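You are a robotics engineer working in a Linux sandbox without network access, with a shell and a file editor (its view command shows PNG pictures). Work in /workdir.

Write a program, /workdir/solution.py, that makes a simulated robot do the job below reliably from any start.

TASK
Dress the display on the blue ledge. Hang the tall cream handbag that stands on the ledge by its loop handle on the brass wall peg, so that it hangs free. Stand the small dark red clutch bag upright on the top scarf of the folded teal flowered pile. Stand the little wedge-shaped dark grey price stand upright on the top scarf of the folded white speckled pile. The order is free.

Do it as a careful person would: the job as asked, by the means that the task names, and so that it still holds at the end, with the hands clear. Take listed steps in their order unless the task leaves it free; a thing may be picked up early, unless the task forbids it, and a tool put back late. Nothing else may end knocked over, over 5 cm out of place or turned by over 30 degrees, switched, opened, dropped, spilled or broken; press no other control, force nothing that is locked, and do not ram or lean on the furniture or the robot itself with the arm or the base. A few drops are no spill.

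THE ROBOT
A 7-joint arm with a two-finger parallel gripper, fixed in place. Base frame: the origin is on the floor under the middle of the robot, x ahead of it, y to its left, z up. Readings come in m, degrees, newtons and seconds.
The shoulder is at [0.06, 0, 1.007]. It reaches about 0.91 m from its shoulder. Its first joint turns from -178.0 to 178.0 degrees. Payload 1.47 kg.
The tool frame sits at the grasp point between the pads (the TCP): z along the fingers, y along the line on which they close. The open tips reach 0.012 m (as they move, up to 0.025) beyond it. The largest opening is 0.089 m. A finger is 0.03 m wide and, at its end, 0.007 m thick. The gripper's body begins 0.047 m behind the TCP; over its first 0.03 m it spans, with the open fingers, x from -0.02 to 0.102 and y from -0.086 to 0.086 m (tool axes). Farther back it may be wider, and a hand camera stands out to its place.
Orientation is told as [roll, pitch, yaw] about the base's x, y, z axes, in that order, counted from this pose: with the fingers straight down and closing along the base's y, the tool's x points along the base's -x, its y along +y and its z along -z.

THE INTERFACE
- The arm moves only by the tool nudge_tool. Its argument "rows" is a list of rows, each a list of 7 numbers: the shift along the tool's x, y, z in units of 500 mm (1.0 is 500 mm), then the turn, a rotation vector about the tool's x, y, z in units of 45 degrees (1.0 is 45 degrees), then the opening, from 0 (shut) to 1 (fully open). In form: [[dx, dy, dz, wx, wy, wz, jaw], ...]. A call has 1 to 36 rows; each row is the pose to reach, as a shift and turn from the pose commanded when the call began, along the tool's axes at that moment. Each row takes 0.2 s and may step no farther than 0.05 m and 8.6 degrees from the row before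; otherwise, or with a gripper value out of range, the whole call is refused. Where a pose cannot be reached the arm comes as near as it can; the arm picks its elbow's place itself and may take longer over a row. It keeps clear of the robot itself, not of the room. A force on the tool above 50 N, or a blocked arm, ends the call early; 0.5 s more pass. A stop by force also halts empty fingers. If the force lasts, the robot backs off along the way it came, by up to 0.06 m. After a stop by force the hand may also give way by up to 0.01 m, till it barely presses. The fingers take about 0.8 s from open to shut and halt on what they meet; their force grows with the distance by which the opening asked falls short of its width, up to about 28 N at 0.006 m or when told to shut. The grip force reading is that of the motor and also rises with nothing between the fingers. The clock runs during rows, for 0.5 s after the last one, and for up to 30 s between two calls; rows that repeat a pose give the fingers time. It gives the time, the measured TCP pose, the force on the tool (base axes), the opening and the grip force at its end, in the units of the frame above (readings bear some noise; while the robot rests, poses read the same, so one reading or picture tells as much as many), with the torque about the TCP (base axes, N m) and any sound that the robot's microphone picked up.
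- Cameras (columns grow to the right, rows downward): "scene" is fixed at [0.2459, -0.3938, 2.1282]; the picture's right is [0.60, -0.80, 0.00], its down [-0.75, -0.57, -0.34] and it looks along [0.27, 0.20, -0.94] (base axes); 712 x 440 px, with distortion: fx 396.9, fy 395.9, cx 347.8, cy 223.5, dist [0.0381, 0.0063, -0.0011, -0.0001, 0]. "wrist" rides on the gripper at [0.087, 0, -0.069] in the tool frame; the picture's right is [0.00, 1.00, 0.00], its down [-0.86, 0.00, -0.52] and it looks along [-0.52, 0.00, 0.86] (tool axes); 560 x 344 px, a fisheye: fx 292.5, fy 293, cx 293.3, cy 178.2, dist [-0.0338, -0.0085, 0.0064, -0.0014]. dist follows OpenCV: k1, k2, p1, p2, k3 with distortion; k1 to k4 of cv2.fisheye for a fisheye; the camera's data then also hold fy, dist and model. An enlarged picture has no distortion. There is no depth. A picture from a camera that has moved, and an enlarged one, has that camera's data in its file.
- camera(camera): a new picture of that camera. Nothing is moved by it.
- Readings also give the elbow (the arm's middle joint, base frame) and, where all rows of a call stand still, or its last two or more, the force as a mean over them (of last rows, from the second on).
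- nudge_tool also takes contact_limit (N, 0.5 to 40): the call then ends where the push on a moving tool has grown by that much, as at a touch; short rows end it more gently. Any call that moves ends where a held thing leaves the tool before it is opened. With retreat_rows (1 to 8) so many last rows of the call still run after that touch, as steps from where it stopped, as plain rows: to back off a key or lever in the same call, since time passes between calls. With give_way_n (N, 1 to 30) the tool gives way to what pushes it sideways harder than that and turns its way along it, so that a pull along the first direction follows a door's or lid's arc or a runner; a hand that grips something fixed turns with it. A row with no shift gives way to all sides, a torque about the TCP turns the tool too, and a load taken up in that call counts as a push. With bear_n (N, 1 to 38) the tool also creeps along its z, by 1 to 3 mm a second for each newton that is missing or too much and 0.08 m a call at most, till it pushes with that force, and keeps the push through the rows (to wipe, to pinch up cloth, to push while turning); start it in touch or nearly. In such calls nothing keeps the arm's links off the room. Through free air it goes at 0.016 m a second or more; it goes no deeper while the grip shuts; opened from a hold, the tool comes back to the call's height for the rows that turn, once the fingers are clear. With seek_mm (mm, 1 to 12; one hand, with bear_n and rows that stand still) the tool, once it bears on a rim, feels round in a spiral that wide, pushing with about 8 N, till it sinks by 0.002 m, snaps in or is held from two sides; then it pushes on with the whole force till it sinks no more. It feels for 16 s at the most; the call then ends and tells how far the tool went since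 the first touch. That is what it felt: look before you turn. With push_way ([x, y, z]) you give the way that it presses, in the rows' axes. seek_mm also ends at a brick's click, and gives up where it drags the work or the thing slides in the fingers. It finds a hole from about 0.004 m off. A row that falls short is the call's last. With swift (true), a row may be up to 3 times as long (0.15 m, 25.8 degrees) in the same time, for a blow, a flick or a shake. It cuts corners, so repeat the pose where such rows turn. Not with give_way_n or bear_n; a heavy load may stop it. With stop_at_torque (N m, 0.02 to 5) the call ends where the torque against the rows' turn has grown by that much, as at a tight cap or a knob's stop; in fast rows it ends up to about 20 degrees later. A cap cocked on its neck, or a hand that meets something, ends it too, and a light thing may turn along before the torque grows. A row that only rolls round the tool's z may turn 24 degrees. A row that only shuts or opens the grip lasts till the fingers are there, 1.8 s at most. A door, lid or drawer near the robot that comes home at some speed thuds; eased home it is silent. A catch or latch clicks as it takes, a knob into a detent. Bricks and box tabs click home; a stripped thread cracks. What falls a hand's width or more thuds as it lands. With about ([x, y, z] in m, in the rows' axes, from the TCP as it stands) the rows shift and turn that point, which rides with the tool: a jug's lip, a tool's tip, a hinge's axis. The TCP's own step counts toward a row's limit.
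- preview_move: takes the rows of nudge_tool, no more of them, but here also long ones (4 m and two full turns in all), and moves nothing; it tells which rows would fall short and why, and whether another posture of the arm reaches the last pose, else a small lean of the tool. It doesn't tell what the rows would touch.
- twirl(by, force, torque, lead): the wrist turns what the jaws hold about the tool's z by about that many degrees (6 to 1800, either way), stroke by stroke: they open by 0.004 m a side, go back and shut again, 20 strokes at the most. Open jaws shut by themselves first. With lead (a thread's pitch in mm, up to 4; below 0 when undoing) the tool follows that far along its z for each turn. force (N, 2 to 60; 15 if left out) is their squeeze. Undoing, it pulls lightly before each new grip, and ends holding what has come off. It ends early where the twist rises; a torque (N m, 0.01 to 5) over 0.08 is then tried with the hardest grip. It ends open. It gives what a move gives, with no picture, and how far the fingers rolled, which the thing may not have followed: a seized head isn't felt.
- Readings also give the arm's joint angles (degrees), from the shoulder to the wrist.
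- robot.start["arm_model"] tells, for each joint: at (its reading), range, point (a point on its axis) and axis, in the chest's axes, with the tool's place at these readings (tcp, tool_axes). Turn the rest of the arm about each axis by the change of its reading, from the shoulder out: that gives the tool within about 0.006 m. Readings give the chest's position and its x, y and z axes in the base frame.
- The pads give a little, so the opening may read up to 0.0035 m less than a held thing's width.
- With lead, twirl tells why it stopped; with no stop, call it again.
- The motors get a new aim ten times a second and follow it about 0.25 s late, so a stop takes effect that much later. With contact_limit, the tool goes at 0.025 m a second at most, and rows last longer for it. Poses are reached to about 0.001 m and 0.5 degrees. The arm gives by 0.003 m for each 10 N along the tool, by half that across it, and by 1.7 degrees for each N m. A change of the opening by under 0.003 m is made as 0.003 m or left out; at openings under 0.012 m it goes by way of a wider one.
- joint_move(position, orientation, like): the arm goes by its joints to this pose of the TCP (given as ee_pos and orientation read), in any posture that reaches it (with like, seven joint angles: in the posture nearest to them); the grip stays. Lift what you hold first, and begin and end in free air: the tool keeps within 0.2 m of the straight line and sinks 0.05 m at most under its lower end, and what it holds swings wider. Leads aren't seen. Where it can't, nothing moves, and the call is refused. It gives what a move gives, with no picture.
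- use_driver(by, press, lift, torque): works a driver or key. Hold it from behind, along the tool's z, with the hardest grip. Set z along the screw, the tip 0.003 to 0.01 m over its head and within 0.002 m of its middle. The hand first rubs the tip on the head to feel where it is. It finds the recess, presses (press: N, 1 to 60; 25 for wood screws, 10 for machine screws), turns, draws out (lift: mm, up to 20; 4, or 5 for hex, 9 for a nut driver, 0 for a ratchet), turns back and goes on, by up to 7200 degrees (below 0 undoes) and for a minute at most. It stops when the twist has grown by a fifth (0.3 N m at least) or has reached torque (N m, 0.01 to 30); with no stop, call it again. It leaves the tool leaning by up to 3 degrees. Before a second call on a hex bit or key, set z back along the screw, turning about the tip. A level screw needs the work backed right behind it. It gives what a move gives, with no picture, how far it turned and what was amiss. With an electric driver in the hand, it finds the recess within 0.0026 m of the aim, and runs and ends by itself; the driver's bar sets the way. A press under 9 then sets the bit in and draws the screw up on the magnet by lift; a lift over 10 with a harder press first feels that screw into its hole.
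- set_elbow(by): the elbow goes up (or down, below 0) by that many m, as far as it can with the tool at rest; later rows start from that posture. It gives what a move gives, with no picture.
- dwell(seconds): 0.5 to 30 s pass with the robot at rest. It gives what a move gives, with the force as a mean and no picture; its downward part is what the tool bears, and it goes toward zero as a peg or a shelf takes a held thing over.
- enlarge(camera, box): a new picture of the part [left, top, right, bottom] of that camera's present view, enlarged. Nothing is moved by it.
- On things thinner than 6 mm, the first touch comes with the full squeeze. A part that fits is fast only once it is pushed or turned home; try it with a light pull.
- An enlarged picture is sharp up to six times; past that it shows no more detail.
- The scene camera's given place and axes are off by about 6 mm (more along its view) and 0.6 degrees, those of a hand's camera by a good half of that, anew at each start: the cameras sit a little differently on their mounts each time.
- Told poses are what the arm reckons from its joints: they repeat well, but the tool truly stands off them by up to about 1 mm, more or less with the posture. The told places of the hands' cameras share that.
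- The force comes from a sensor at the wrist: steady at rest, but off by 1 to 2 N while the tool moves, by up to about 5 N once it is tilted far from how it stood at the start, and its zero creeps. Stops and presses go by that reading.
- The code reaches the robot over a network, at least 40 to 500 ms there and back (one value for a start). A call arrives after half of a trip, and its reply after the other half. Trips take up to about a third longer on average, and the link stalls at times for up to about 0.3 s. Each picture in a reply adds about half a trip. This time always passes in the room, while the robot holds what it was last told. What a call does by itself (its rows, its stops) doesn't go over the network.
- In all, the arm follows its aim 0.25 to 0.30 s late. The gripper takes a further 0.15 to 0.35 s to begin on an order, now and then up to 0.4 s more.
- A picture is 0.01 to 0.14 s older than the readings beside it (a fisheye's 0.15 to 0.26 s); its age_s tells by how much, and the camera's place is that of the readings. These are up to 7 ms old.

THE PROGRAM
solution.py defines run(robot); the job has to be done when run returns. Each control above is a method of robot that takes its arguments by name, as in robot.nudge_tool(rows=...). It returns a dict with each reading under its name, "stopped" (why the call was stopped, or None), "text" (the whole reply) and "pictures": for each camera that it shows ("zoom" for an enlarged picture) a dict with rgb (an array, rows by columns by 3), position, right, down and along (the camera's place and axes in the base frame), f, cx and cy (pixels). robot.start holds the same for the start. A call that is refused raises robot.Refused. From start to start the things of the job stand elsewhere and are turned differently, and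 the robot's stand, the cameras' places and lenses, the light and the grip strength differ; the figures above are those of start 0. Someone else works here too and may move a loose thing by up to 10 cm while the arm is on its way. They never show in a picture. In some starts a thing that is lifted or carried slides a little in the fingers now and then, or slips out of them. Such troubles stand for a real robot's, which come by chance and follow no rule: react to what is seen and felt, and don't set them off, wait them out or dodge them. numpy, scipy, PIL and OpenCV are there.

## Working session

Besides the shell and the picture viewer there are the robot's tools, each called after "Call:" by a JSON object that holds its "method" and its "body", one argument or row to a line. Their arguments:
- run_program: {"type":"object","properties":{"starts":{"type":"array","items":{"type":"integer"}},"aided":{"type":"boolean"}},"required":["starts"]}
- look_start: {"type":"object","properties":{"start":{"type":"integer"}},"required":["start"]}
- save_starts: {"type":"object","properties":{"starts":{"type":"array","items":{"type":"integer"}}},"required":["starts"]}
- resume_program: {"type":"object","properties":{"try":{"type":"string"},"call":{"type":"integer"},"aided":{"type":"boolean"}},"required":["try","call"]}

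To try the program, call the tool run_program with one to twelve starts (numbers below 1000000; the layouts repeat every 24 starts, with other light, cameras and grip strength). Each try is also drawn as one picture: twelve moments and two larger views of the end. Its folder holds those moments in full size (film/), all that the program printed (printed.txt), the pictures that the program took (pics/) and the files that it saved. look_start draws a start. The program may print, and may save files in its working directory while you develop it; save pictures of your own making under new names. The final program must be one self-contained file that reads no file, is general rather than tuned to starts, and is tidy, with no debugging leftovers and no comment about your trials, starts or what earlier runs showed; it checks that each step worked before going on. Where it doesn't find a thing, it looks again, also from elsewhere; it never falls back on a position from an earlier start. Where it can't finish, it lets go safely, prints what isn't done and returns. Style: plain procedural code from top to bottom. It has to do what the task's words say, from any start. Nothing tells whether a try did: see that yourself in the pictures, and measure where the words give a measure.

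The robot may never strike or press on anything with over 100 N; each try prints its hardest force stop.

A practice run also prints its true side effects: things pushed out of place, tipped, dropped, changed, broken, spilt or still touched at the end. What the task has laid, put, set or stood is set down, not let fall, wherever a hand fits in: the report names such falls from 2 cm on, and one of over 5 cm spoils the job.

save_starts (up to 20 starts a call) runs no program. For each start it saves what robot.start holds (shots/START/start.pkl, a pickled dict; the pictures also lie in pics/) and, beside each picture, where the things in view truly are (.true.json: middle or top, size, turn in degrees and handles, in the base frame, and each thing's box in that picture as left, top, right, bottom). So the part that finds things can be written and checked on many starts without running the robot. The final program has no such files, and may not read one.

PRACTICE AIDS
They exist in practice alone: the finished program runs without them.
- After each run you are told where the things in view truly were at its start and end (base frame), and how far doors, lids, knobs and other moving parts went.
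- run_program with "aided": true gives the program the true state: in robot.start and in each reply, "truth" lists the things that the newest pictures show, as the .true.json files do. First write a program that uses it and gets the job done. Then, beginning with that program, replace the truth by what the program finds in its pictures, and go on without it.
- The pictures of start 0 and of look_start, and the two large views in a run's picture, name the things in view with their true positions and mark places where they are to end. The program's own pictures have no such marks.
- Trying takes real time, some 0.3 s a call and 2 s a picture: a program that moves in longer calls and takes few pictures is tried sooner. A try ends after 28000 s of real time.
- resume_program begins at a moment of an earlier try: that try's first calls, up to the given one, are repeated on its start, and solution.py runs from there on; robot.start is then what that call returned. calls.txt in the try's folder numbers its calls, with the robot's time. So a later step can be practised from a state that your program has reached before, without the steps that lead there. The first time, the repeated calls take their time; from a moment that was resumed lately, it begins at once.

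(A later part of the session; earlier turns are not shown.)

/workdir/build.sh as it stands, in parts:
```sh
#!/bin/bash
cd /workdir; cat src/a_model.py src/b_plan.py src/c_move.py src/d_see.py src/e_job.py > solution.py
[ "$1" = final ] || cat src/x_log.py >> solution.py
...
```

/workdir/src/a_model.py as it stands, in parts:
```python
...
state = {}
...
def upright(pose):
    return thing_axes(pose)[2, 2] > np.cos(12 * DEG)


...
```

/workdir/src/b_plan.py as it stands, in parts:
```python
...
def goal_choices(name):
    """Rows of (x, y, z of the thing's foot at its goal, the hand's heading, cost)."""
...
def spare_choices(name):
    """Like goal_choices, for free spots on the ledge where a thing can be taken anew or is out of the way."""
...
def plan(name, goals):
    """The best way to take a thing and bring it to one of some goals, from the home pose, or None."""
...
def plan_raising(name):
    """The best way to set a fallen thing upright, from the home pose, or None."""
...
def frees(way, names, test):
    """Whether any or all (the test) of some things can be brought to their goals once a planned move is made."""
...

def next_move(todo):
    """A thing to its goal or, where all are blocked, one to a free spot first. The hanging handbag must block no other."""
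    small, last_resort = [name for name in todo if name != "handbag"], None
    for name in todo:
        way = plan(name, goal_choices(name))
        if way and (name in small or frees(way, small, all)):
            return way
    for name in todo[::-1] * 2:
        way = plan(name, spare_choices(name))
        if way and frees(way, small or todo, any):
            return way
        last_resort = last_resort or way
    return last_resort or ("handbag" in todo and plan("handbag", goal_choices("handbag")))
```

```bash
cd /workdir && cat src/c_move.py && cat src/e_job.py
```

```text
# ---------------------------------------------------------------- moving

def command(control, **arguments):
    state["now"] = getattr(state["robot"], control)(**arguments)
    return state["now"]


def travel(path, opening, pace=1.0, **options):
    """Run from where the hand is along hand poses, easing in and out. Tells whether it got to the end."""
    path = np.vstack([hand_now(), path])
    steps = np.diff(path, axis=0)
    effort = np.maximum(np.linalg.norm(steps[:, :3], axis=1) / 0.044, np.abs(steps[:, 3:]).sum(1) / (7.5 * DEG)) / pace
    effort = np.r_[0, np.cumsum(effort + 1e-6)]
    share = np.linspace(0, 1, int(1.5 * effort[-1]) + 2)[1:]
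    hands = np.transpose([np.interp(share ** 2 * (3 - 2 * share) * effort[-1], effort, column) for column in path.T])
    for part in np.array_split(hands, (len(hands) + 35) // 36):
        place, axes = tool_frame(state["now"])
        turns = Rotation.from_matrix(axes.T @ hand_axes(part)).as_rotvec() / (45 * DEG)
        rows = np.c_[(part[:, :3] - place) @ axes / 0.5, turns, np.full(len(part), opening / FULL_OPENING)]
        if command("nudge_tool", rows=rows.tolist(), **options)["stopped"]:
            return False
        if np.linalg.norm(hand_now()[:3] - part[-1, :3]) > 0.008:
            return False
    return True


def set_jaws(opening):
    return command("nudge_tool", rows=[[0, 0, 0, 0, 0, 0, opening / FULL_OPENING]] * 2)


def take_posture(hand, q):
    orientation = Rotation.from_matrix(hand_axes(hand) * [-1, 1, -1]).as_euler("xyz", degrees=True)
    if np.abs(joints_now() - q).max() > 4 * DEG:
        try:
            command("joint_move", position=hand[:3].tolist(), orientation=orientation.tolist(), like=(q / DEG).tolist())
        except state["robot"].Refused:
            return False
    return np.abs(joints_now() - q).max() < 12 * DEG



# ---------------------------------------------------------------- finding the things

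# Hand poses for pictures, in the ledge's frame: (x, y, z, heading, lean in degrees).
SURVEY = [(0.0, -0.44, 0.4, -30, 42), (0.0, -0.38, 0.43, 32, 48), (-0.02, -0.22, 0.42, 30, 85), (0.03, -0.2, 0.42, -5, 48),
          (0.03, 0.0, 0.5, 10, 68), (-0.04, -0.06, 0.46, 15, 46)]
STANDING = (1, 1, 0, 12, 0, 0)
FALLEN = (1, 1, 0.7, 5, 1, 4)
FALLEN_ROLLS = {"handbag": (20, 35, 55, 90), "clutch": (98,)}
FREE = {"rack": (1, 1, 0, 0, 0, 0), "peg": (1, 1, 1, 0, 0, 0)}
TALL = ("handbag", "clutch", "rack")
GOOD_FIT = {"handbag": 0.22, "clutch": 0.28, "stand": 0.45, "teal": 0.17, "white": 0.3, "dark scarf": 0.2, "rack": 0.13, "peg": 0.25}
CAMERA_PLACE = np.array([0.087, 0, -0.069])
CAMERA_ALONG = np.array([-0.52, 0, 0.86])


def look():
    return make_view(state["robot"].camera(camera="wrist")["pictures"]["wrist"], state["now"])


def play(name, pose):
    """Which parameters of a thing's pose are free, and by how much."""
    return FREE.get(name, STANDING if upright(pose) else FALLEN)


def grid(pose, xs, ys, zs):
    return to_base(pose, np.stack(np.meshgrid(xs, ys, zs), -1).reshape(-1, 3))


def resting_places(name):
    """Where a thing's foot may be: on the ledge, on a scarf or under the peg."""
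    things = state["things"]
    if name == "peg":
        return grid(things["ledge"], [0.425 - PEG_LENGTH], np.arange(-0.24, 0.22, 0.006), np.arange(0.3, 0.55, 0.006))
    places = grid(things["ledge"], np.arange(0.01, 0.42, 0.012), np.arange(-0.73, 0.22, 0.012), [0])
    if name not in SUPPORT:
        return places
    for scarf in [scarf for scarf in PILE_HEIGHT if scarf in things]:
        inside = (np.abs(to_local(things[scarf], places)[:, :2]) < BOXES[scarf][0][1:4:2]).all(1)
        places[inside, 2] += PILE_HEIGHT[scarf]
    if name == "handbag" and "peg" in things:
        places = np.vstack([places, grid(things["peg"], np.arange(0, 0.14, 0.01), [0], [HANGING])])
    return places


def past(views, name):
    """The views with the parts left out that the tall things, other than the named one, take up."""
    result = []
    for view in views:
        seen = view["seen"].copy()
        for other in [other for other in TALL if other != name and other in state["things"]]:
            for part in PARTS[other]:
                corners = to_base(state["things"][other], np.concatenate(part))
                corners = corners[unit(corners - view["position"]) @ view["axes"][2] > 0.1]
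                if len(corners) > 2:
                    cv2.fillConvexPoly(seen, cv2.convexHull(np.int32(np.column_stack(project(view, corners)))), 0)
        result.append(dict(view, seen=seen))
    return result


def find(name, views):
    """A thing's pose in some pictures, upright or fallen toward its -y, or None."""
    things, places = state["things"], resting_places(name)
    if name not in TALL:
        views = past(views, name)
    groups = [places]
    if name == "stand" and "dark scarf" in things:  # they are of one colour: look everywhere else first
        inside = (np.abs(to_local(things["dark scarf"], places)[:, :2]) < 0.075).all(1)
        groups = [places[~inside], places[inside]]
    turns = things["ledge"][None] * [0, 0, 0, 1, 0, 0] if name in FREE else stances(name, 0)
    for places in groups:
        pose, fit = search(name, views, places, turns, FREE.get(name, STANDING))
        for roll in FALLEN_ROLLS.get(name, ()) if fit < 2 * GOOD_FIT[name] else ():
            other, other_fit = search(name, views, places, stances(name, roll), FALLEN)
            if other_fit > fit + 0.05 and not upright(other):
                pose, fit = other, other_fit
        if fit > GOOD_FIT[name] and (name != "peg" or sum(fit_at(name, pose, view)[0] > 0.15 for view in views) > 1):
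            return pose
    return None


def fit_at(name, pose, view):
    """How well a picture shows a thing within a few mm of a pose, and the share of it in sight."""
    fits, shares = match(name, pose + state["dice"].uniform(-0.005, 0.005, (60, 6)) * play(name, pose), view, 0.004)
    return fits.max(), np.median(shares)


def still_there(name):
    """Whether a thing stands where it was found, by a new picture. A doubt that a survey has since laid is not raised again."""
    pose = state["things"][name]
    fit, share = fit_at(name, pose, look())
    if fit > 1.1 * GOOD_FIT[name] or share < 0.25 or any(np.abs(doubt - pose[:3]).max() < 0.01 for doubt in state["doubts"]):
        return True
    state["doubts"].append(pose[:3])
    return False


def survey():
    """Look the ledge over from several sides and bring the things' poses up to date. Returns the names not seen."""
    things, views = state["things"], []
    for x, y, z, heading, lean in SURVEY:
        hand = np.r_[to_base(things["ledge"], [x, y, z]), things["ledge"][3] + heading * DEG, lean * DEG, 0]
        if go(hand + state["dice"].uniform(-0.015, 0.015, 6) * [1, 1, 0.5, 4, 4, 0], FULL_OPENING):
            views.append(look())
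    first = "peg" not in things
    if first:
        views += state["start views"]
        things["ledge"] = find_ledge(views, things["ledge"])[0]
    covered = [SUPPORT[name] for name in SUPPORT if name in things and over_support(name)]
    fixed = covered + [name for name in FREE if name in things]
    names = [name for name in ("rack", "peg", "teal", "white", "handbag", "clutch", "dark scarf", "stand") if name not in fixed]
    found = {}
    for name in names:
        pose = find(name, views)
        if pose is not None:
            things[name] = found[name] = pose
    if "clutch" in found and upright(found["clutch"]):
        found["clutch"] = max((found["clutch"], found["clutch"] + [0, 0, 0, np.pi, 0, 0]),
                              key=lambda pose: tag_shown(pose, past(views, "clutch")))
    sharp = {name: pose for name, pose in found.items() if name != "dark scarf"}
    things.update(adjust(sharp, views, {name: play(name, pose) for name, pose in sharp.items()}, first))
    return [name for name in names if name not in found]


def over_support(name):
    things = state["things"]
    return SUPPORT[name] in things and np.linalg.norm(things[name][:2] - things[SUPPORT[name]][:2]) < 0.13


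def in_place(name):
    """Whether a thing was last seen upright at its goal."""
    things = state["things"]
    if name not in things or SUPPORT[name] not in things or not upright(things[name]):
        return False
    x, y, z = to_local(things[SUPPORT[name]], things[name][:3])
    if name == "handbag":
        return x > 0.015 and abs(y) < 0.03 and abs(z - HANGING) < 0.02
    return abs(x) < 0.032 and abs(y) < 0.028 and abs(z - PILE_HEIGHT[SUPPORT[name]]) < 0.008


# ---------------------------------------------------------------- handling

def go(hand, opening):
    """Bring the empty hand to a pose through free air, edging out of a tight spot if need be."""
    for _ in range(4):
        if np.abs(hand - hand_now()).max() < 0.006:
            return True
        way = route(joints_now(), hand_now(), hand, tool_balls(opening), state["things"])
        if way and travel(way[0], opening):
            return True
        edge_out(opening)
    return False


def edge_out(opening):
    """A short guarded step in the direction that gains the most room."""
    steps = state["dice"].uniform(-0.04, 0.04, (200, 6)) * [1, 1, 1, 4, 3, 0]
    paths = line(hand_now(), hand_now() + steps, 5)
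    travel(paths[np.argmin(judge(joints_now(), paths, tool_balls(opening), state["things"], True)[0])], opening, 0.4, contact_limit=4)


def holding():
    return state["now"]["opening"] > 0.003


def approach(name, path, opening):
    """Run along a path to a thing, with a look at it from the last place that has it in view. Tells whether all is well."""
    pose, axes = state["things"][name], hand_axes(path)
    sight = to_base(pose, [0, 0, 0.7 * BOXES[name][-1][5]]) - path[:, :3] - axes @ CAMERA_PLACE
    last = max(np.flatnonzero((unit(sight) * (axes @ CAMERA_ALONG)).sum(1) > np.cos(24 * DEG)), default=len(path) - 1)
    return travel(path[:last + 1], opening) and still_there(name) and travel(path[last:], opening)


def pick_up(name, way):
    """Go to a thing, make sure that it has not been moved meanwhile and grip it. Returns the load, or None."""
    pose, opening, choice = state["things"][name], APPROACH_OPENING[name], way["choice"]
    grasp = grasp_pose(pose, pose[3] + choice[0], choice)
    if not approach(name, way["path"], opening):
        return None
    if travel([grasp], opening, contact_limit=5) and (name == "handbag" or still_there(name)):
        if HELD_OPENING[name][0] < set_jaws(0)["opening"] < HELD_OPENING[name][1]:
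            return name, held_pose(name, pose, choice[0]), grasp
        set_jaws(opening)
    travel(way["path"][-1:], opening, 0.4)
    return None


def carry(load, hand):
    """Bring a load to a hand pose. Tells whether it got there, still held."""
    for _ in range(6):
        way = carry_route(joints_now(), hand_now(), hand, load)
        if way and travel(way[0], 0, 0.45):
            return holding()
        set_jaws(0)
        if not holding():
            return False
    return False


def lower(depth):
    """Lower a load till something bears it. Tells whether that happened."""
    target = shifted(hand_now(), up=-depth)
    while not travel([target], 0, 0.3, contact_limit=3.5) and holding():
        if "left the tool" not in (state["now"]["stopped"] or ""):
            return True
    return False


def thread(before, over):
    """Pass the handle's loop over the peg and lower it onto it, trying to either side if it meets the tip."""
    for aside in (0, 0.008, -0.008):
        offset = np.r_[thing_axes(state["things"]["peg"])[:, 1] * aside, 0, 0, 0]
        travel([before + offset], 0, 0.3)
        if holding() and travel([over + offset], 0, contact_limit=3):
            if lower(THREAD_DROP):
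                return True
            if holding():
                travel([over + offset], 0, 0.3)
        if not holding():
            return False
        travel([before + offset], 0, 0.3)
    return False


def load_pose(load):
    """Where a load is now, if it has stayed put in the fingers."""
    _, pose, grasp = load
    hand = hand_now()
    turn = hand_axes(hand) @ hand_axes(grasp).T
    return np.r_[hand[:3] + turn @ (pose[:3] - grasp[:3]), Rotation.from_matrix(turn @ thing_axes(pose)).as_euler("ZYX")]


def let_go(load):
    """Open the fingers as far as needed and draw the hand back."""
    name = load[0]
    state["things"][name] = load_pose(load)
    opening = min(state["now"]["opening"] + 0.028, FULL_OPENING)
    if not holding():  # it slipped out and lies somewhere below
        state["things"][name][2], opening = LEDGE_HEIGHT, 0
    set_jaws(opening)
    travel([shifted(hand_now(), *RETREAT[name])], opening, 0.4)


def make_move(way):
    """Take a thing to a planned place; if that fails, it is put back where it stood."""
    name = way["name"]
    load = pick_up(name, way)
    if load is None:
        return
    poses = set_down_poses(name, way["goal"], way["choice"])
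    lifted = shifted(load[2], up=LIFT)
    travel([lifted], 0, 0.3)
    there = holding() and carry(load, poses[0])
    if there:
        there = still_there("peg") and thread(*poses[:2]) if on_peg(name, way["goal"]) else lower(LIFT + 0.05)
    if not there and holding():
        carry(load, lifted)
        lower(0.15)
    let_go(load)


def set_upright(way):
    """Grip a fallen thing, raise it about the edge of its base and let go."""
    name, hands, opening = way["name"], way["hands"], way["opening"]
    if not approach(name, way["path"], opening):
        return
    if travel(hands[:1], opening, contact_limit=5):
        set_jaws(0)
        if holding():
            travel(hands[1:], 0, 0.35)
            lower(0.03)
            state["things"][name] = goal_pose(name, way["goal"])
        set_jaws(opening)
    travel([shifted(hand_now(), -0.06)], opening, 0.4)


def run(robot):
    start = robot.start
    state.clear()
    state.update({"robot": robot, "now": start, "dice": np.random.default_rng(0), "camera fault": np.zeros(6), "doubts": []})
    learn_arm(start)
    views = [make_view(start["pictures"][camera], start) for camera in ("wrist", "scene")]
    state["start views"] = views[:1]
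    state["things"] = {"robot": np.zeros(6), "ledge": find_ledge(views)[0]}
    home, postures = state["home"] = home_pose()
    go(home, FULL_OPENING)

    todo, idle = list(SUPPORT), 0
    for rounds_left in range(14, -1, -1):
        unseen = survey()
        todo = [name for name in SUPPORT if name in unseen or not in_place(name)]
        go(home, FULL_OPENING)
        if not todo or not rounds_left or idle == 3:
            break
        way = next_move([name for name in todo if not {name, SUPPORT[name]} & set(unseen)])
        idle = 0 if way else idle + 1
        if way and take_posture(home, postures[way["posture"]]):
            (set_upright if "hands" in way else make_move)(way)
            go(home, state["now"]["opening"])
            take_posture(home, postures[0])
    print("Not done: " + ", ".join(todo) if todo else "The display is dressed.")
```

```bash
cd /workdir && cat src/d_see.py; cat src/x_log.py
```

```text
# ---------------------------------------------------------------- seeing

def surface(rings):
    """The edges of the closed surface through rings of points: middle, vector and the normals of the two faces."""
    rings = np.array(rings, float)
    rings = np.concatenate([rings[:1] * 0 + rings[0].mean(0), rings, rings[:1] * 0 + rings[-1].mean(0)])
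    beside = np.roll(rings, -1, 1)
    normals = unit(np.cross(beside[1:] - rings[:-1], rings[1:] - beside[:-1]))
    edges = np.concatenate([np.stack(group, 2).reshape(-1, 4, 3) for group in (
        (rings[1:-1], beside[1:-1], normals[:-1], normals[1:]),
        (rings[1:-2], rings[2:-1], normals[1:-1], np.roll(normals[1:-1], 1, 1)))])
    longest = np.ptp(rings.reshape(-1, 3), axis=0).max() / 9
    pieces = []
    for a, b, first, second in edges:
        count = int(np.ceil(np.linalg.norm(b - a) / longest))
        pieces += [(a + (b - a) * (k + 0.5) / count, (b - a) / count, first, second) for k in range(count)]
    return np.array(pieces)


def stack(levels):
    """Level rings with cut corners, from rows of (z, half length, half width, corner cut)."""
    return [[(sx * (a - cx * cut), sy * (b - cy * cut), z) for sx, sy, cx, cy in (
        (1, 1, 0, 1), (1, 1, 1, 0), (-1, 1, 1, 0), (-1, 1, 0, 1), (-1, -1, 0, 1), (-1, -1, 1, 0), (1, -1, 1, 0), (1, -1, 0, 1))]
        for z, a, b, cut in levels]


def slab(a, b, height):
    return [[(a, b, z), (-a, b, z), (-a, -b, z), (a, -b, z)] for z in (0, height)]


def rod(start, end, radius):
    start, end = np.array(start, float), np.array(end, float)
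    side = unit(np.cross(end - start, (0.3, 1, 0.2)))
    ring = spin(unit(end - start), np.arange(10) * np.pi / 5) @ side * radius
    return [start + ring, end + ring]


def strap():
    """Cross sections along the handbag's handle, which is half an ellipse."""
    rings = []
    for angle in np.linspace(0, np.pi, 11):
        cos, sin = np.cos(angle), np.sin(angle)
        middle = np.array([0.0312 * cos, 0, 0.272 + (HANDLE_TOP - HANDLE_STRAP / 2 - 0.272) * sin])
        out = unit(np.array([cos / 0.0312, 0, sin / 0.077])) * HANDLE_STRAP / 2
        rings.append([middle + a * out + (0, b, 0) for a, b in ((1, 0.002), (-1, 0.002), (-1, -0.002), (1, -0.002))])
    return rings


def finger(side):
    """Cross sections along the end of an open finger, in the tool frame."""
    sections = [(-0.022, 0.015, 0.053), (0.001, 0.015, 0.053), (0.009, 0.015, 0.0515), (0.012, 0.0125, 0.0515)]
    return [[(x, side * y, z) for x, y in ((a, b), (-a, b), (-a, 0.0445), (a, 0.0445))[::side]] for z, a, b in sections]


PARTS = {
    "handbag": [stack([(0, 0.091, 0.034, 0.012), (0.04, 0.096, 0.038, 0.014), (0.12, 0.093, 0.035, 0.013),
                       (0.2, 0.081, 0.025, 0.01), (0.269, 0.06, 0.012, 0.005)]), strap()],
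    "clutch": [stack([(0, 0.084, 0.031, 0.01), (0.02, 0.086, 0.033, 0.01), (0.06, 0.077, 0.026, 0.009), (0.1, 0.054, 0.01, 0.004)])],
    "stand": [[[(x, 0.0297, 0), (x, 0, 0.032), (x, -0.0297, 0)] for x in (-0.033, 0.033)]],
    "teal": [slab(0.086, 0.066, 0.04)],
    "white": [slab(0.065, 0.055, 0.02)],
    "dark scarf": [slab(0.075, 0.075, 0.008)],
    "rack": [np.add(stack([(0.087, 0.053, 0.019, 0.001), (0.23, 0.052, 0.017, 0.001), (0.258, 0.051, 0.006, 0.001)]), (-0.087, 0, 0)),
             rod((0, 0, 0), (0, 0, 0.008), 0.036)],
    "peg": [rod((0, 0, 0), (PEG_LENGTH, 0, 0), PEG_RADIUS)],
    "fingers": [finger(1), finger(-1)],
}
OUTLINE = {name: np.concatenate([surface(part) for part in parts]) for name, parts in PARTS.items()}
CORE = {name: OUTLINE[name][::len(OUTLINE[name]) // 24, 0] * 0.65 + 0.35 * np.mean(parts[0], (0, 1))
        for name, parts in PARTS.items()}


def project(view, points):
    """Column and row of base points in a picture."""
    x, y, z = np.moveaxis((points - view["position"]) @ view["axes"].T, -1, 0)
    k = view.get("dist", np.zeros(5))
    if view.get("model") == "fisheye":
        radius = np.hypot(x, y) + 1e-9
        angle = np.arctan2(radius, z)
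        square = np.minimum(angle, 1.3) ** 2
        scale = angle / radius * (1 + square * (k[0] + square * (k[1] + square * (k[2] + square * k[3]))))
    else:
        z = np.maximum(z, 1e-3)
        square = np.minimum((x * x + y * y) / (z * z), 2)
        scale = (1 + square * (k[0] + square * (k[1] + square * k[4]))) / z
    return x * scale * view["f"] + view["cx"], y * scale * view.get("fy", view["f"]) + view["cy"]


def sample(view, image, points):
    """The values of an image at base points; zero outside it."""
    shape = points.shape[:-1]
    count = int(np.prod(shape))
    columns, rows = [np.resize(np.float32(v).ravel(), (count // 1000 + 1, 1000)) for v in project(view, points)]
    values = cv2.remap(image, columns, rows, cv2.INTER_LINEAR)
    return values.reshape(-1, *image.shape[2:])[:count].reshape(*shape, *image.shape[2:])


def above(values, level, softness):
    return 0.5 + 0.5 * np.tanh((values - level) / softness)


def colour_maps(rgb):
    """For each thing: how much each pixel looks like it, and a map that steps up by about 1 across its outline.

    Colours count against the furniture's blue in the same picture, which takes out the light and the cast."""
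    log = np.log(cv2.GaussianBlur(np.float32(rgb), (0, 0), 0.7) + 10)
    colour = np.dstack([log[..., 0] - log[..., 2], log[..., 1] - (log[..., 0] + log[..., 2]) / 2, log.mean(2)])
    blue = colour[::3, ::3].reshape(-1, 3)
    blue = blue[blue[:, 2] > 3.6]
    blue = blue[blue[:, 0] < np.median(blue[:, 0])]
    warm, green, light = np.moveaxis(colour - np.float32([*np.median(blue[:, :2], 0), np.percentile(blue[:, 2], 80)]), 2, 0)
    slopes = np.gradient(cv2.GaussianBlur(colour, (0, 0), 1.2), axis=(0, 1))
    smooth = above(0.07, np.linalg.norm(np.dstack(slopes), axis=2), 0.035)
    plain = above(0.13, np.abs(green - 0.04), 0.04)
    other = np.maximum(above(warm, 0.3, 0.1), above(np.abs(green), 0.11, 0.04))
    cream = above(warm, 0.33, 0.1) * above(0.9, warm, 0.1) * plain * above(light, -1.0, 0.2)
    red = above(0.3 * warm - green, 0.22, 0.1) * above(-0.05, green, 0.05) * above(0, light, 0.2)
    brass = above(warm, 0.45, 0.15) * above(green, 0.04, 0.05)
    fiery = above(warm, 0.8, 0.2)
    grey = above(warm, 0.11, 0.05) * above(0.75, warm, 0.1) * plain
    white = above(warm, 0.22, 0.08) * plain * above(light, 0.05, 0.15)
    dark = grey * above(-0.15, light, 0.2)
    teal = np.minimum(cv2.GaussianBlur(above(green, 0.12, 0.04), (0, 0), 6) * 4, 1)
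    flowered = cv2.morphologyEx(above(np.abs(green - 0.02), 0.11, 0.04), cv2.MORPH_CLOSE, np.ones((9, 9), np.uint8))
    maps = {"handbag": (cream, cream), "clutch": (red, red), "peg": (brass, brass), "rack": (fiery, fiery),
            "stand": (grey * smooth * above(light, -1.05, 0.15) * above(0.5, light, 0.2), 3 * warm, 4 * green, 2 * light),
            "teal": (teal, flowered), "white": (white, white), "dark scarf": (dark, np.maximum(dark, other)),
            "fingers": (plain, -1.5 * light), "ledge": (1 - other, 3 * light - 3 * warm)}
    return {name: np.dstack(layers).astype(np.float32) for name, layers in maps.items()}


def contrast(inner, outer):
    """The step between two readings of a colour map. With several layers, a difference of any kind counts."""
    steps = inner[..., 1:] - outer[..., 1:]
    return steps[..., 0] if steps.shape[-1] == 1 else np.linalg.norm(steps, axis=-1)


def mount(view):
    """Put a wrist picture's camera where it truly sits on the hand."""
    axes, fault = view["tool"][1], state["camera fault"]
    view["position"] = view["told"][0] + axes @ fault[:3]
    view["axes"] = view["told"][1] @ Rotation.from_rotvec(axes @ fault[3:]).as_matrix().T


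def make_view(picture, reading):
    """A picture with its colour maps, and with what the robot itself hides marked as unseen."""
    view = dict(picture, position=np.array(picture["position"]), tool=tool_frame(reading),
                axes=np.array([picture["right"], picture["down"], picture["along"]]))
    view["told"] = view["position"], view["axes"]
    view["on hand"] = np.linalg.norm(view["position"] - view["tool"][0]) < 0.15
    if view["on hand"]:
        mount(view)
    view["maps"] = colour_maps(picture["rgb"])
    seen = np.uint8(cv2.blur(picture["rgb"].max(2), (9, 9)) > 9)
    seen[:2], seen[-2:], seen[:, :2], seen[:, -2:] = 0, 0, 0, 0
    balls = tool_balls(reading["opening"])
    centres = ball_centres(np.array([reading["joint angles"]]) * DEG, balls)[0]
    for centre, radius in zip(centres, np.r_[ARM_BALLS[:, 4], balls[:, 3]] + (0.005 if view["on hand"] else 0.015)):
        way = centre - view["position"]
        if way @ view["axes"][2] > radius:
            rim = centre + spin(unit(way), np.arange(12) * np.pi / 6) @ unit(np.cross(way, view["axes"][0])) * radius
            cv2.fillConvexPoly(seen, np.int32(np.clip(project(view, rim), -3000, 3000)).T.copy(), 0)
    view["seen"] = np.float32(seen)
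    return view


def silhouette(name, poses, view):
    """Points on a thing's outline as a camera sees it: their pose's number, place, way outward, length and pixel size."""
    middle, vector, first, second = OUTLINE[name].transpose(1, 0, 2)
    axes = thing_axes(poses)
    eye = ((view["position"] - poses[:, :3])[:, None] @ axes)[:, 0]
    facing = [eye @ normal.T > (middle * normal).sum(1) for normal in (first, second)]
    which, edge = np.nonzero(facing[0] != facing[1])
    sight = middle[edge] - eye[which]
    distance = np.linalg.norm(sight, axis=1)
    out = np.cross(vector[edge], sight)
    length = np.linalg.norm(out, axis=1) / distance ** 2 * view["f"]
    out = unit(out) * np.sign((out * (first + second)[edge]).sum(1, keepdims=True))
    points, out = np.einsum("nij,knj->kni", axes[which], np.stack([middle[edge], out]))
    return which, points + poses[which, :3], out, length, distance / view["f"]


def match(name, poses, view, gap):
    """For poses of a thing: how well its outline and colour fit a picture (up to 1), and the share of it in sight.

    The picture is read at the given distance to either side of the outline."""
    image = view["maps"][name]
    which, points, out, length, pixel = silhouette(name, poses, view)
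    out = out * np.maximum(gap, 2 * pixel)[:, None]
    probes = np.stack([points - out, points + out])
    inner, outer = sample(view, image, probes)
    seen = length * sample(view, view["seen"], probes).min(0)
    step = np.tanh(1.5 * contrast(inner, outer))
    total, shown, fit = [np.bincount(which, values, len(poses)) for values in (length, seen, seen * step)]
    core = CORE[name] @ thing_axes(poses).transpose(0, 2, 1) + poses[:, None, :3]
    visible = sample(view, view["seen"], core) + 1e-3
    colour = (sample(view, image, core)[..., 0] * visible).sum(1) / visible.sum(1)
    return fit / (shown + 1e-9) * (0.15 + 0.85 * colour), shown / (total + 1e-9)


def match_all(name, poses, views, gap):
    fits, shares = np.transpose([match(name, poses, view, gap) for view in views], (1, 0, 2))
    return (fits * shares).sum(0) / (shares.sum(0) + 0.25)


def climb(score, start, spread, generations=10):
    """The best parameters near a start, by drawing trials and narrowing in on the best ones."""
    elite = np.array([start], float)
    spread = np.array(spread, float)
    for _ in range(generations):
        trials = np.vstack([elite[:1], elite.mean(0) + spread * state["dice"].standard_normal((48, len(spread)))])
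        scores = score(trials)
        elite = trials[np.argsort(-scores)[:8]]
        spread = 0.4 * spread + 0.65 * elite.std(0)
    return elite[0], scores.max()


def refine(name, pose, views, free, gaps=(0.006, 0.003)):
    """Fit a thing's pose to pictures, coarse to fine. free gives each parameter's play per metre of the gap."""
    for gap in gaps:
        pose, score = climb(lambda poses: match_all(name, poses, views, gap), pose, np.multiply(free, 1.3 * gap), 7)
    return pose, score


def edge_offsets(name, pose, view, reach):
    """How a thing's edges in a picture lie off its outline, looked for up to reach pixels away.

    Gives the offsets in pixels, their weights, and their rates of change with the pose and with the camera's fault."""
    _, points, out, length, pixel = silhouette(name, pose[None], view)
    shifts = np.arange(-reach - 1, reach + 1.1, 0.5)
    probes = points + np.multiply.outer(shifts, out * pixel[:, None])
    values = sample(view, view["maps"][name], probes)
    shifts, steps = shifts[1:-1], contrast(values[:-2], values[2:])
    peaks = np.maximum(steps - 0.6 * steps.max(0), 0) + 1e-9
    offsets = shifts @ peaks / peaks.sum(0)
    weights = np.sqrt(length) * np.clip(4 * steps.max(0) - 0.25, 0, 1) / (1 + (2 * offsets / reach) ** 4)
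    if name != "fingers":
        weights *= sample(view, view["seen"], probes).min(0)
    moves = np.array([to_base(pose + 1e-5 * change, to_local(pose, points)) - points for change in np.eye(6)]) / 1e-5
    by_camera = -np.c_[out @ view["tool"][1], np.cross(points - view["position"], out) @ view["tool"][1]]
    return offsets, weights, (moves * out).sum(2).T / pixel[:, None], by_camera / pixel[:, None]


def adjust(poses, views, free, calibrate=False):
    """Move things' poses till their outlines lie on the edges in wrist pictures; free tells which parameters may move.

    To calibrate, the camera's fault is fitted along with them, and the open fingers count as a known thing."""
    poses = dict(poses)
    for reach in (7, 5, 4, 3, 3, 3):
        play = np.r_[np.repeat([0.003, 0.006], 3) * calibrate, np.ravel([free[name] for name in poses]) * 0.01]
        normal, pull = np.eye(len(play)), np.zeros(len(play))
        pull[:6] = -state["camera fault"] / (play[:6] + 1e-9) * calibrate
        for view in views:
            fingers = np.r_[view["tool"][0], Rotation.from_matrix(view["tool"][1]).as_euler("ZYX")]
            for k, (name, pose) in enumerate(list(poses.items()) + [("fingers", fingers)] * calibrate):
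                offsets, weights, by_pose, by_camera = edge_offsets(name, pose, view, reach)
                rates = np.zeros((len(offsets), len(play) + 6))
                rates[:, :6], rates[:, 6 * k + 6:6 * k + 12] = by_camera, by_pose
                rates = rates[:, :-6] * play
                normal += 0.1 * (rates.T * weights) @ rates
                pull += 0.1 * (rates.T * weights) @ offsets
        change = (np.linalg.solve(normal, pull) * play).reshape(-1, 6)
        state["camera fault"] = state["camera fault"] + change[0]
        poses = {name: pose + step for (name, pose), step in zip(poses.items(), change[1:])}
        for view in views:
            mount(view)
    return poses


def ledge_lines():
    """Rows of a point on one of the ledge's borders, the way into its top, and whether the top ends there in the open."""
    lines = [((0, y, 0), (1, 0, 0), 1) for y in np.linspace(-0.72, 0.2, 32)]
    lines += [((x, -0.738, 0), (0, 1, 0), 1) for x in np.linspace(0.02, 0.4, 20)]
    lines += [((0.423, y, 0), (-1, 0, 0), 0) for y in np.linspace(-0.7, 0.2, 16)]
    lines += [((x, 0.235, 0), (0, -1, 0), 0) for x in np.linspace(0.08, 0.4, 12)]
    return [np.array(column, float) for column in zip(*lines)]


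def match_ledge(poses, views, gap):
    """How well poses of the ledge fit: its top is blue, and lighter than what lies beyond its borders."""
    points, inward, _ = ledge_lines()
    top = np.stack(np.meshgrid((0.27, 0.38), np.linspace(-0.7, 0.2, 8), 0), -1).reshape(-1, 3)
    local = np.vstack([points + gap * inward, points - gap * inward, top])
    places = local @ thing_axes(poses).transpose(0, 2, 1) + poses[:, None, :3]
    score = 0
    for view in views:
        values, seen = sample(view, view["maps"]["ledge"], places), sample(view, view["seen"], places)
        inner, outer, rest = np.split(values, [len(points), 2 * len(points)], 1)
        both = np.minimum(*np.split(seen[:, :2 * len(points)], 2, 1))
        score += (np.tanh(np.abs(inner[..., 1] - outer[..., 1]) * 1.5) * inner[..., 0] * both).mean(1) + 0.3 * rest[..., 0].mean(1)
    return score / len(views)


def find_ledge(views, near=None):
    """The ledge's pose, searched for all round the front of the robot or near an earlier fit."""
    starts = [near]
    if near is None:
        yaw, ahead, aside = np.stack(np.meshgrid(np.arange(-100, 101, 4) * DEG, np.arange(0.28, 0.62, 0.025),
                                                 np.arange(-0.25, 0.45, 0.04)), 0).reshape(3, -1)
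        poses = np.zeros((len(yaw), 6))
        poses[:, 0], poses[:, 1] = ahead * np.cos(yaw) - aside * np.sin(yaw), ahead * np.sin(yaw) + aside * np.cos(yaw)
        poses[:, 2], poses[:, 3] = LEDGE_HEIGHT, yaw
        scores = np.concatenate([match_ledge(part, views, 0.025) for part in np.array_split(poses, 10)])
        starts = distinct(poses, scores, 8, 0.06)
    fits = []
    for pose in starts:
        for gap in (0.016, 0.008):
            pose, score = climb(lambda poses: match_ledge(poses, views, gap), pose, np.array([1, 1.5, 0, 2, 0, 0]) * gap, 7)
        fits.append((pose, score))
    return max(fits, key=lambda fit: fit[1])


def distinct(poses, scores, count, apart):
    """The best poses that differ from each other."""
    poses, best = poses[np.argsort(-scores)], []
    while len(poses) and len(best) < count:
        best.append(poses[0])
        offset = poses - poses[0]
        poses = poses[np.maximum(np.linalg.norm(offset[:, :3], axis=1), 0.05 * np.abs(offset[:, 3:]).max(1)) > apart]
    return best


def stances(name, roll):
    """Poses of a thing resting over the origin, rolled by some degrees and turned every way."""
    corners, poses = np.concatenate(PARTS[name][0]), []
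    for yaw in np.arange(0, 360 if roll else 180, 15):
        pose = DEG * np.array([0, 0, 0, yaw, 0, roll])
        points = to_base(pose, corners)
        poses.append(pose - [*points[:, :2].mean(0), points[:, 2].min(), 0, 0, 0])
    return np.array(poses)


def search(name, views, places, turns, free):
    """The best fit of a thing, and how good it is, among poses over the origin (turns) shifted to some places."""
    middle = to_base(turns[0], np.mean(PARTS[name][0], (0, 1)))
    probes = places[:, None] + middle + 0.007 * np.r_[np.eye(3), -np.eye(3)]
    seen = [sample(view, view["seen"], probes) for view in views]
    colour = sum(s * sample(view, view["maps"][name], probes)[..., 0] for s, view in zip(seen, views)) / (sum(seen) + 0.3)
    places = places[np.argsort(-colour.mean(1))[:700 if name == "stand" else 220]]
    poses = (np.c_[places, np.zeros((len(places), 3))][:, None] + turns).reshape(-1, 6)
    scores = np.concatenate([match_all(name, part, views, 0.007) for part in np.array_split(poses, len(poses) // 500 + 1)])
    return max([refine(name, pose, views, free) for pose in distinct(poses, scores, 6, 0.02)], key=lambda fit: fit[1])


def tag_shown(pose, views):
    """How far pictures speak for the clutch bag's price tag hanging where a pose has it, less what speaks against it."""
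    patch = np.stack(np.meshgrid((0.02, 0.027, 0.034), -0.032, (0.04, 0.05, 0.06)), -1).reshape(-1, 3)
    points, total = to_base(pose, [patch * [1, 0.8, 1], patch * [-1, 1, 1]]), 0
    for view in views:
        facing = unit(to_local(pose, view["position"]) - patch[4]) @ [0, -0.98, 0.2]
        plain, tag = sample(view, view["maps"]["clutch"], points)[..., 0].mean(1)
        total += max(facing - 0.15, 0) * sample(view, view["seen"], points).min() * plain * (0.6 * plain - tag)
    return total


import pickle as _pk, time as _tm
_F = open("log.txt", "w"); _T = {}; _V = []
def _log(*a): print("%6.1f" % state["now"]["clock"], *a, file=_F, flush=True)
def _p(p):
    L = state["things"]["ledge"]
    return "None" if p is None else "(%.3f %.3f %.3f|%.0f %.0f %.0f)" % (*to_local(L, p[:3]), wrap(p[3] - L[3]) / DEG, p[4] / DEG, p[5] / DEG)
def _truth(r):
    t = r.get("truth") or []
    for a in (t["things"] if isinstance(t, dict) else t):
        k = {"handbag": "handbag", "clutch bag": "clutch", "price stand": "stand"}.get(a["name"])
        if a["name"] == "folded scarf": k = "fs%.3f/%.2f" % (a["size"][0], a["centre"][2])
        if k:
            v = (a["centre"], a["yaw"], a["tilt"])
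            if k not in _T or np.abs(np.subtract(_T[k][0], v[0])).max() > 0.0025 or abs(_T[k][2] - v[2]) > 2 or abs(_T[k][1] - v[1]) > 3:
                if k in _T or k in SUPPORT: _log("      TRUE", k, np.round(to_local(state["things"]["ledge"], v[0]), 3).tolist(), round(wrap(v[1] * DEG - state["things"]["ledge"][3]) / DEG), v[2])
                _T[k] = v
_command = command
def command(control, **k):
    r = _command(control, **k)
    snd = [l for l in r["text"].split("\n") if "sound" in l or "hear" in l]
    if r["stopped"] or snd or state.get("verbose"):
        _log("   ", control[:5], _p(hand_now()), "F", r["ft_force"], "op", r["opening"], (r["stopped"] or "")[:60], *snd)
    _truth(r)
    return r
def look():
    z = state["robot"].camera(camera="wrist"); _truth(z)
    _V.append({**state["now"], **z, "fault": state["camera fault"], "things": dict(state["things"])})
    return make_view(z["pictures"]["wrist"], state["now"])
def _wrap(f, show, verbose=None):
    g = globals()[f]
    def h(*a, **k):
        t0 = _tm.process_time()
        if verbose: state["verbose"] = True
        r = g(*a, **k)
        if verbose: state["verbose"] = False
        s = show(r, *a)
        if s: _log(f, s, "[%.0fs]" % (_tm.process_time() - t0) if _tm.process_time() - t0 > 3 else "")
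        return r
    globals()[f] = h
_wrap("search", lambda r, n, v, *a: "%s %s %.2f" % (n, _p(r[0]), r[1]) if n in SUPPORT or r[1] < 1.3 * GOOD_FIT[n] else "")
_wrap("survey", lambda r: "unseen %s " % r + " ".join(n + _p(state["things"].get(n)) for n in [*SUPPORT, "peg"]))
_wrap("plan", lambda r, n, *a: "%s %s" % (n, r and _p(goal_pose(n, r["goal"])) + " posture %d turn %.0f lean %.0f up %.2f heading %.0f cost %.1f" % (r["posture"], *r["choice"][:2] / DEG, r["choice"][5], (r["goal"][3] - state["things"]["ledge"][3]) / DEG, r["cost"])))
_wrap("pick_up", lambda r, n, *a: "%s %s %s op %s" % (n, bool(r), _p(state["things"][n]), state["now"]["opening"]))
_wrap("fit_at", lambda r, n, *a: "%s %.2f share %.2f" % (n, *r) if n != "peg" else "")
_wrap("tag_shown", lambda r, p, *a: "%s %.2f" % (_p(p), r))
_wrap("carry", lambda r, *a: "%s op %s" % (r, state["now"]["opening"]))
_wrap("thread", lambda r, *a: str(r))
_wrap("lower", lambda r, *a: str(r))
_wrap("edge_out", lambda r, *a: _p(hand_now()))
_wrap("route", lambda r, q, a, b, *c: "" if r else "NONE %s %s" % (_p(a), _p(b)))
_wrap("take_posture", lambda r, *a: "" if r else "FAILED")
_wrap("plan_raising", lambda r, n: "%s %s" % (n, r and "posture %d op %.3f %s -> %s thing %s cost %.1f" % (r["posture"], r["opening"], _p(r["hands"][0]), _p(r["hands"][-1]), _p(goal_pose(n, r["goal"])), r["cost"])))
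_wrap("set_upright", lambda r, *a: "end", True)
_wrap("make_move", lambda r, *a: "end", True)
_run = run
def run(robot):
    try: _run(robot)
    finally:
        _pk.dump({"start": robot.start, "views": _V, "things": state["things"], "fault": state["camera fault"]}, open("views.pkl", "wb"))
```

```bash
cd /workdir && python3 - <<'EOF'
import re
p='src/b_plan.py'
s=open(p).read()
i=s.index('def next_move(todo):')
s=s[:i]+'''def next_move(todo):
    """What to do next: raise a fallen thing, bring one to its goal or, where all are blocked, bring one to a free spot.

    The hanging handbag must block no other thing."""
    fallen = [name for name in todo if not upright(state["things"][name])]
    for name in fallen:
        way = plan_raising(name)
        if way:
            return way
    todo = [name for name in todo if name not in fallen]
    small, last_resort = [name for name in todo if name != "handbag"], None
    for name in todo:
        way = plan(name, goal_choices(name))
        if way and (name in small or frees(way, small, all)):
            return way
    for name in todo[::-1] * 2:
        way = plan(name, spare_choices(name))
        if way and frees(way, small or todo, any):
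            return way
        last_resort = last_resort or way
    state["dead ends"] += 1
    if last_resort and state["dead ends"] < 4:
        return last_resort
    return plan("handbag", goal_choices("handbag")) if "handbag" in todo and state["dead ends"] >= 4 else None
'''
open(p,'w').write(s)
p='src/e_job.py'
s=open(p).read()
s=s.replace('''"camera fault": np.zeros(6), "doubts": []})''','''"camera fault": np.zeros(6),
                  "doubts": [], "dead ends": 0})''')
open(p,'w').write(s)
EOF
cat exp.py; ls ex; cat summ.py; cat traise.py
```

```text
"""usage: exp.py RUN FILE : solution.py = sources + state of RUN + experiment FILE"""
import sys,pickle,numpy as np
run,f=sys.argv[1:3]
D=pickle.load(open(f'runs/{run}/views.pkl','rb')); s=D['start']
src=''.join(open('src/'+n).read() for n in ('a_model.py','b_plan.py','c_move.py','d_see.py','e_job.py','x_log.py'))
src+='''
_START=%r
_THINGS=%r
_FAULT=%r
def begin(robot):
    state.clear()
    state.update({"robot": robot, "now": robot.start, "dice": np.random.default_rng(0), "camera fault": np.array(_FAULT), "doubts": [], "start views": []})
    learn_arm(_START); state["things"]={k:np.array(v) for k,v in _THINGS.items()}; state["home"]=home_pose()
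def true(name):
    t=state["now"]["truth"]; t=t["things"] if isinstance(t,dict) else t
    return ([a for a in t if a["name"]=={"clutch":"clutch bag","stand":"price stand"}.get(name,name)]+[None])[0]
def true_pose(name):
    a=true(name); return np.array([*a["centre"][:2],a["foot_top_z"][0],a["yaw"]*DEG,0,0])
'''%({k:(s[k].tolist() if hasattr(s[k],'tolist') else s[k]) for k in ('arm_model','chest position','chest axes')},{k:v.tolist() for k,v in D['things'].items()},D['fault'].tolist())
src+=open(f).read()+'''
def run(robot):
    begin(robot)
    try: experiment()
    finally: _pk.dump({"start": _START, "views": _V, "things": state["things"], "fault": state["camera fault"]}, open("views.pkl", "wb"))
'''
open('solution.py','w').write(src)
clutch1.py
raise1.py
import sys,glob,re
for d in sorted(glob.glob('runs/%s_start*'%sys.argv[1]),key=lambda d:int(d.split('start')[1])):
    L=open(d+'/log.txt').read().split('\n'); out=[]
    for i,l in enumerate(L):
        w=l.split()
        if len(w)<2: continue
        if w[1]=='plan' and w[3]=='None': out.append('noplan-'+w[2][:2])
        elif w[1]=='pick_up': out.append('%s%s'%(w[2][:2].upper(),'' if w[3]=='True' else '-nopick'))
        elif w[1]=='fit_at': out.append('%s'%w[3][1:])
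        elif 'left the tool' in l: out.append('SLIP@'+w[0])
        elif 'passed its limit' in l: out.append('FORCE@'+w[0])
        elif w[1] in('carry','thread') and w[2]=='False': out.append(w[1]+'-fail')
        elif w[1]=='route': out.append('noroute')
        elif w[1]=='take_posture': out.append('noposture')
        elif w[1]=='survey' and w[3]!='[]': out.append('unseen'+l[l.index('['):l.index(']')+1].replace("'",''))
    print(d[5:],L[-2].split()[0]+'s',open(d+'/printed.txt').read().strip()[-60:],'|',' '.join(out)[:420])
from tplan import *
def fallen(s):
    setup(s%24); state['home']=home_pose(); T=state['things']; L=T['ledge']
    for n in ('stand','clutch'): T[n]=goal_pose(n,goal_choices(n)[0])
    rng=np.random.default_rng(s); p0=T['handbag'].copy(); p1=np.r_[to_base(L,[0.24,0,0]),L[3]+66*DEG,0,0]
    p1[3]=p0[3]+wrap(p1[3]-p0[3],np.pi)
    for _ in range(1000):
        u=min(1,rng.uniform(0,1.6)); p=p0+(p1-p0)*u+rng.standard_normal(6)*[0.03,0.03,0,0.3,0,0]; p[3]+=np.pi*rng.integers(2)
        e=to_base(p,[0,-0.034,0]); best=None
        for roll in range(0,92,1):
            q=p.copy(); q[5]=roll*DEG; q[:3]=e-thing_axes(q)@[0,-0.034,0]+[0,0,0.004*(roll/91)]
            pts=to_base(q,np.concatenate([np.concatenate(x) for x in PARTS['handbag']]))
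            if distances(pts+[0,0,0.012],without(T,'handbag')).min()<0: break
            best=q
        if best is not None and best[5]>18*DEG and to_local(L,to_base(best,[0,0,0.13]))[0]>0.02: T['handbag']=best; return
if __name__=='__main__':
  for s in map(int,sys.argv[1:]):
    fallen(s); 
    t0=time.time(); w=plan_raising('handbag'); p=state['things']['handbag']
    print(s,P(p),'crown',to_local(state['things']['ledge'],to_base(p,[0,0,0.355])).round(2),'FAIL' if not w else 'p%d op %.3f c%.1f %s -> %s bag %s %s'%(w['posture'],w['opening'],w['cost'],P(w['hands'][0])[-12:],P(w['hands'][-1])[-12:],P(goal_pose('handbag',w['goal'])),frees(w,['handbag'],all)),'%.0fs'%(time.time()-t0),flush=True)
```

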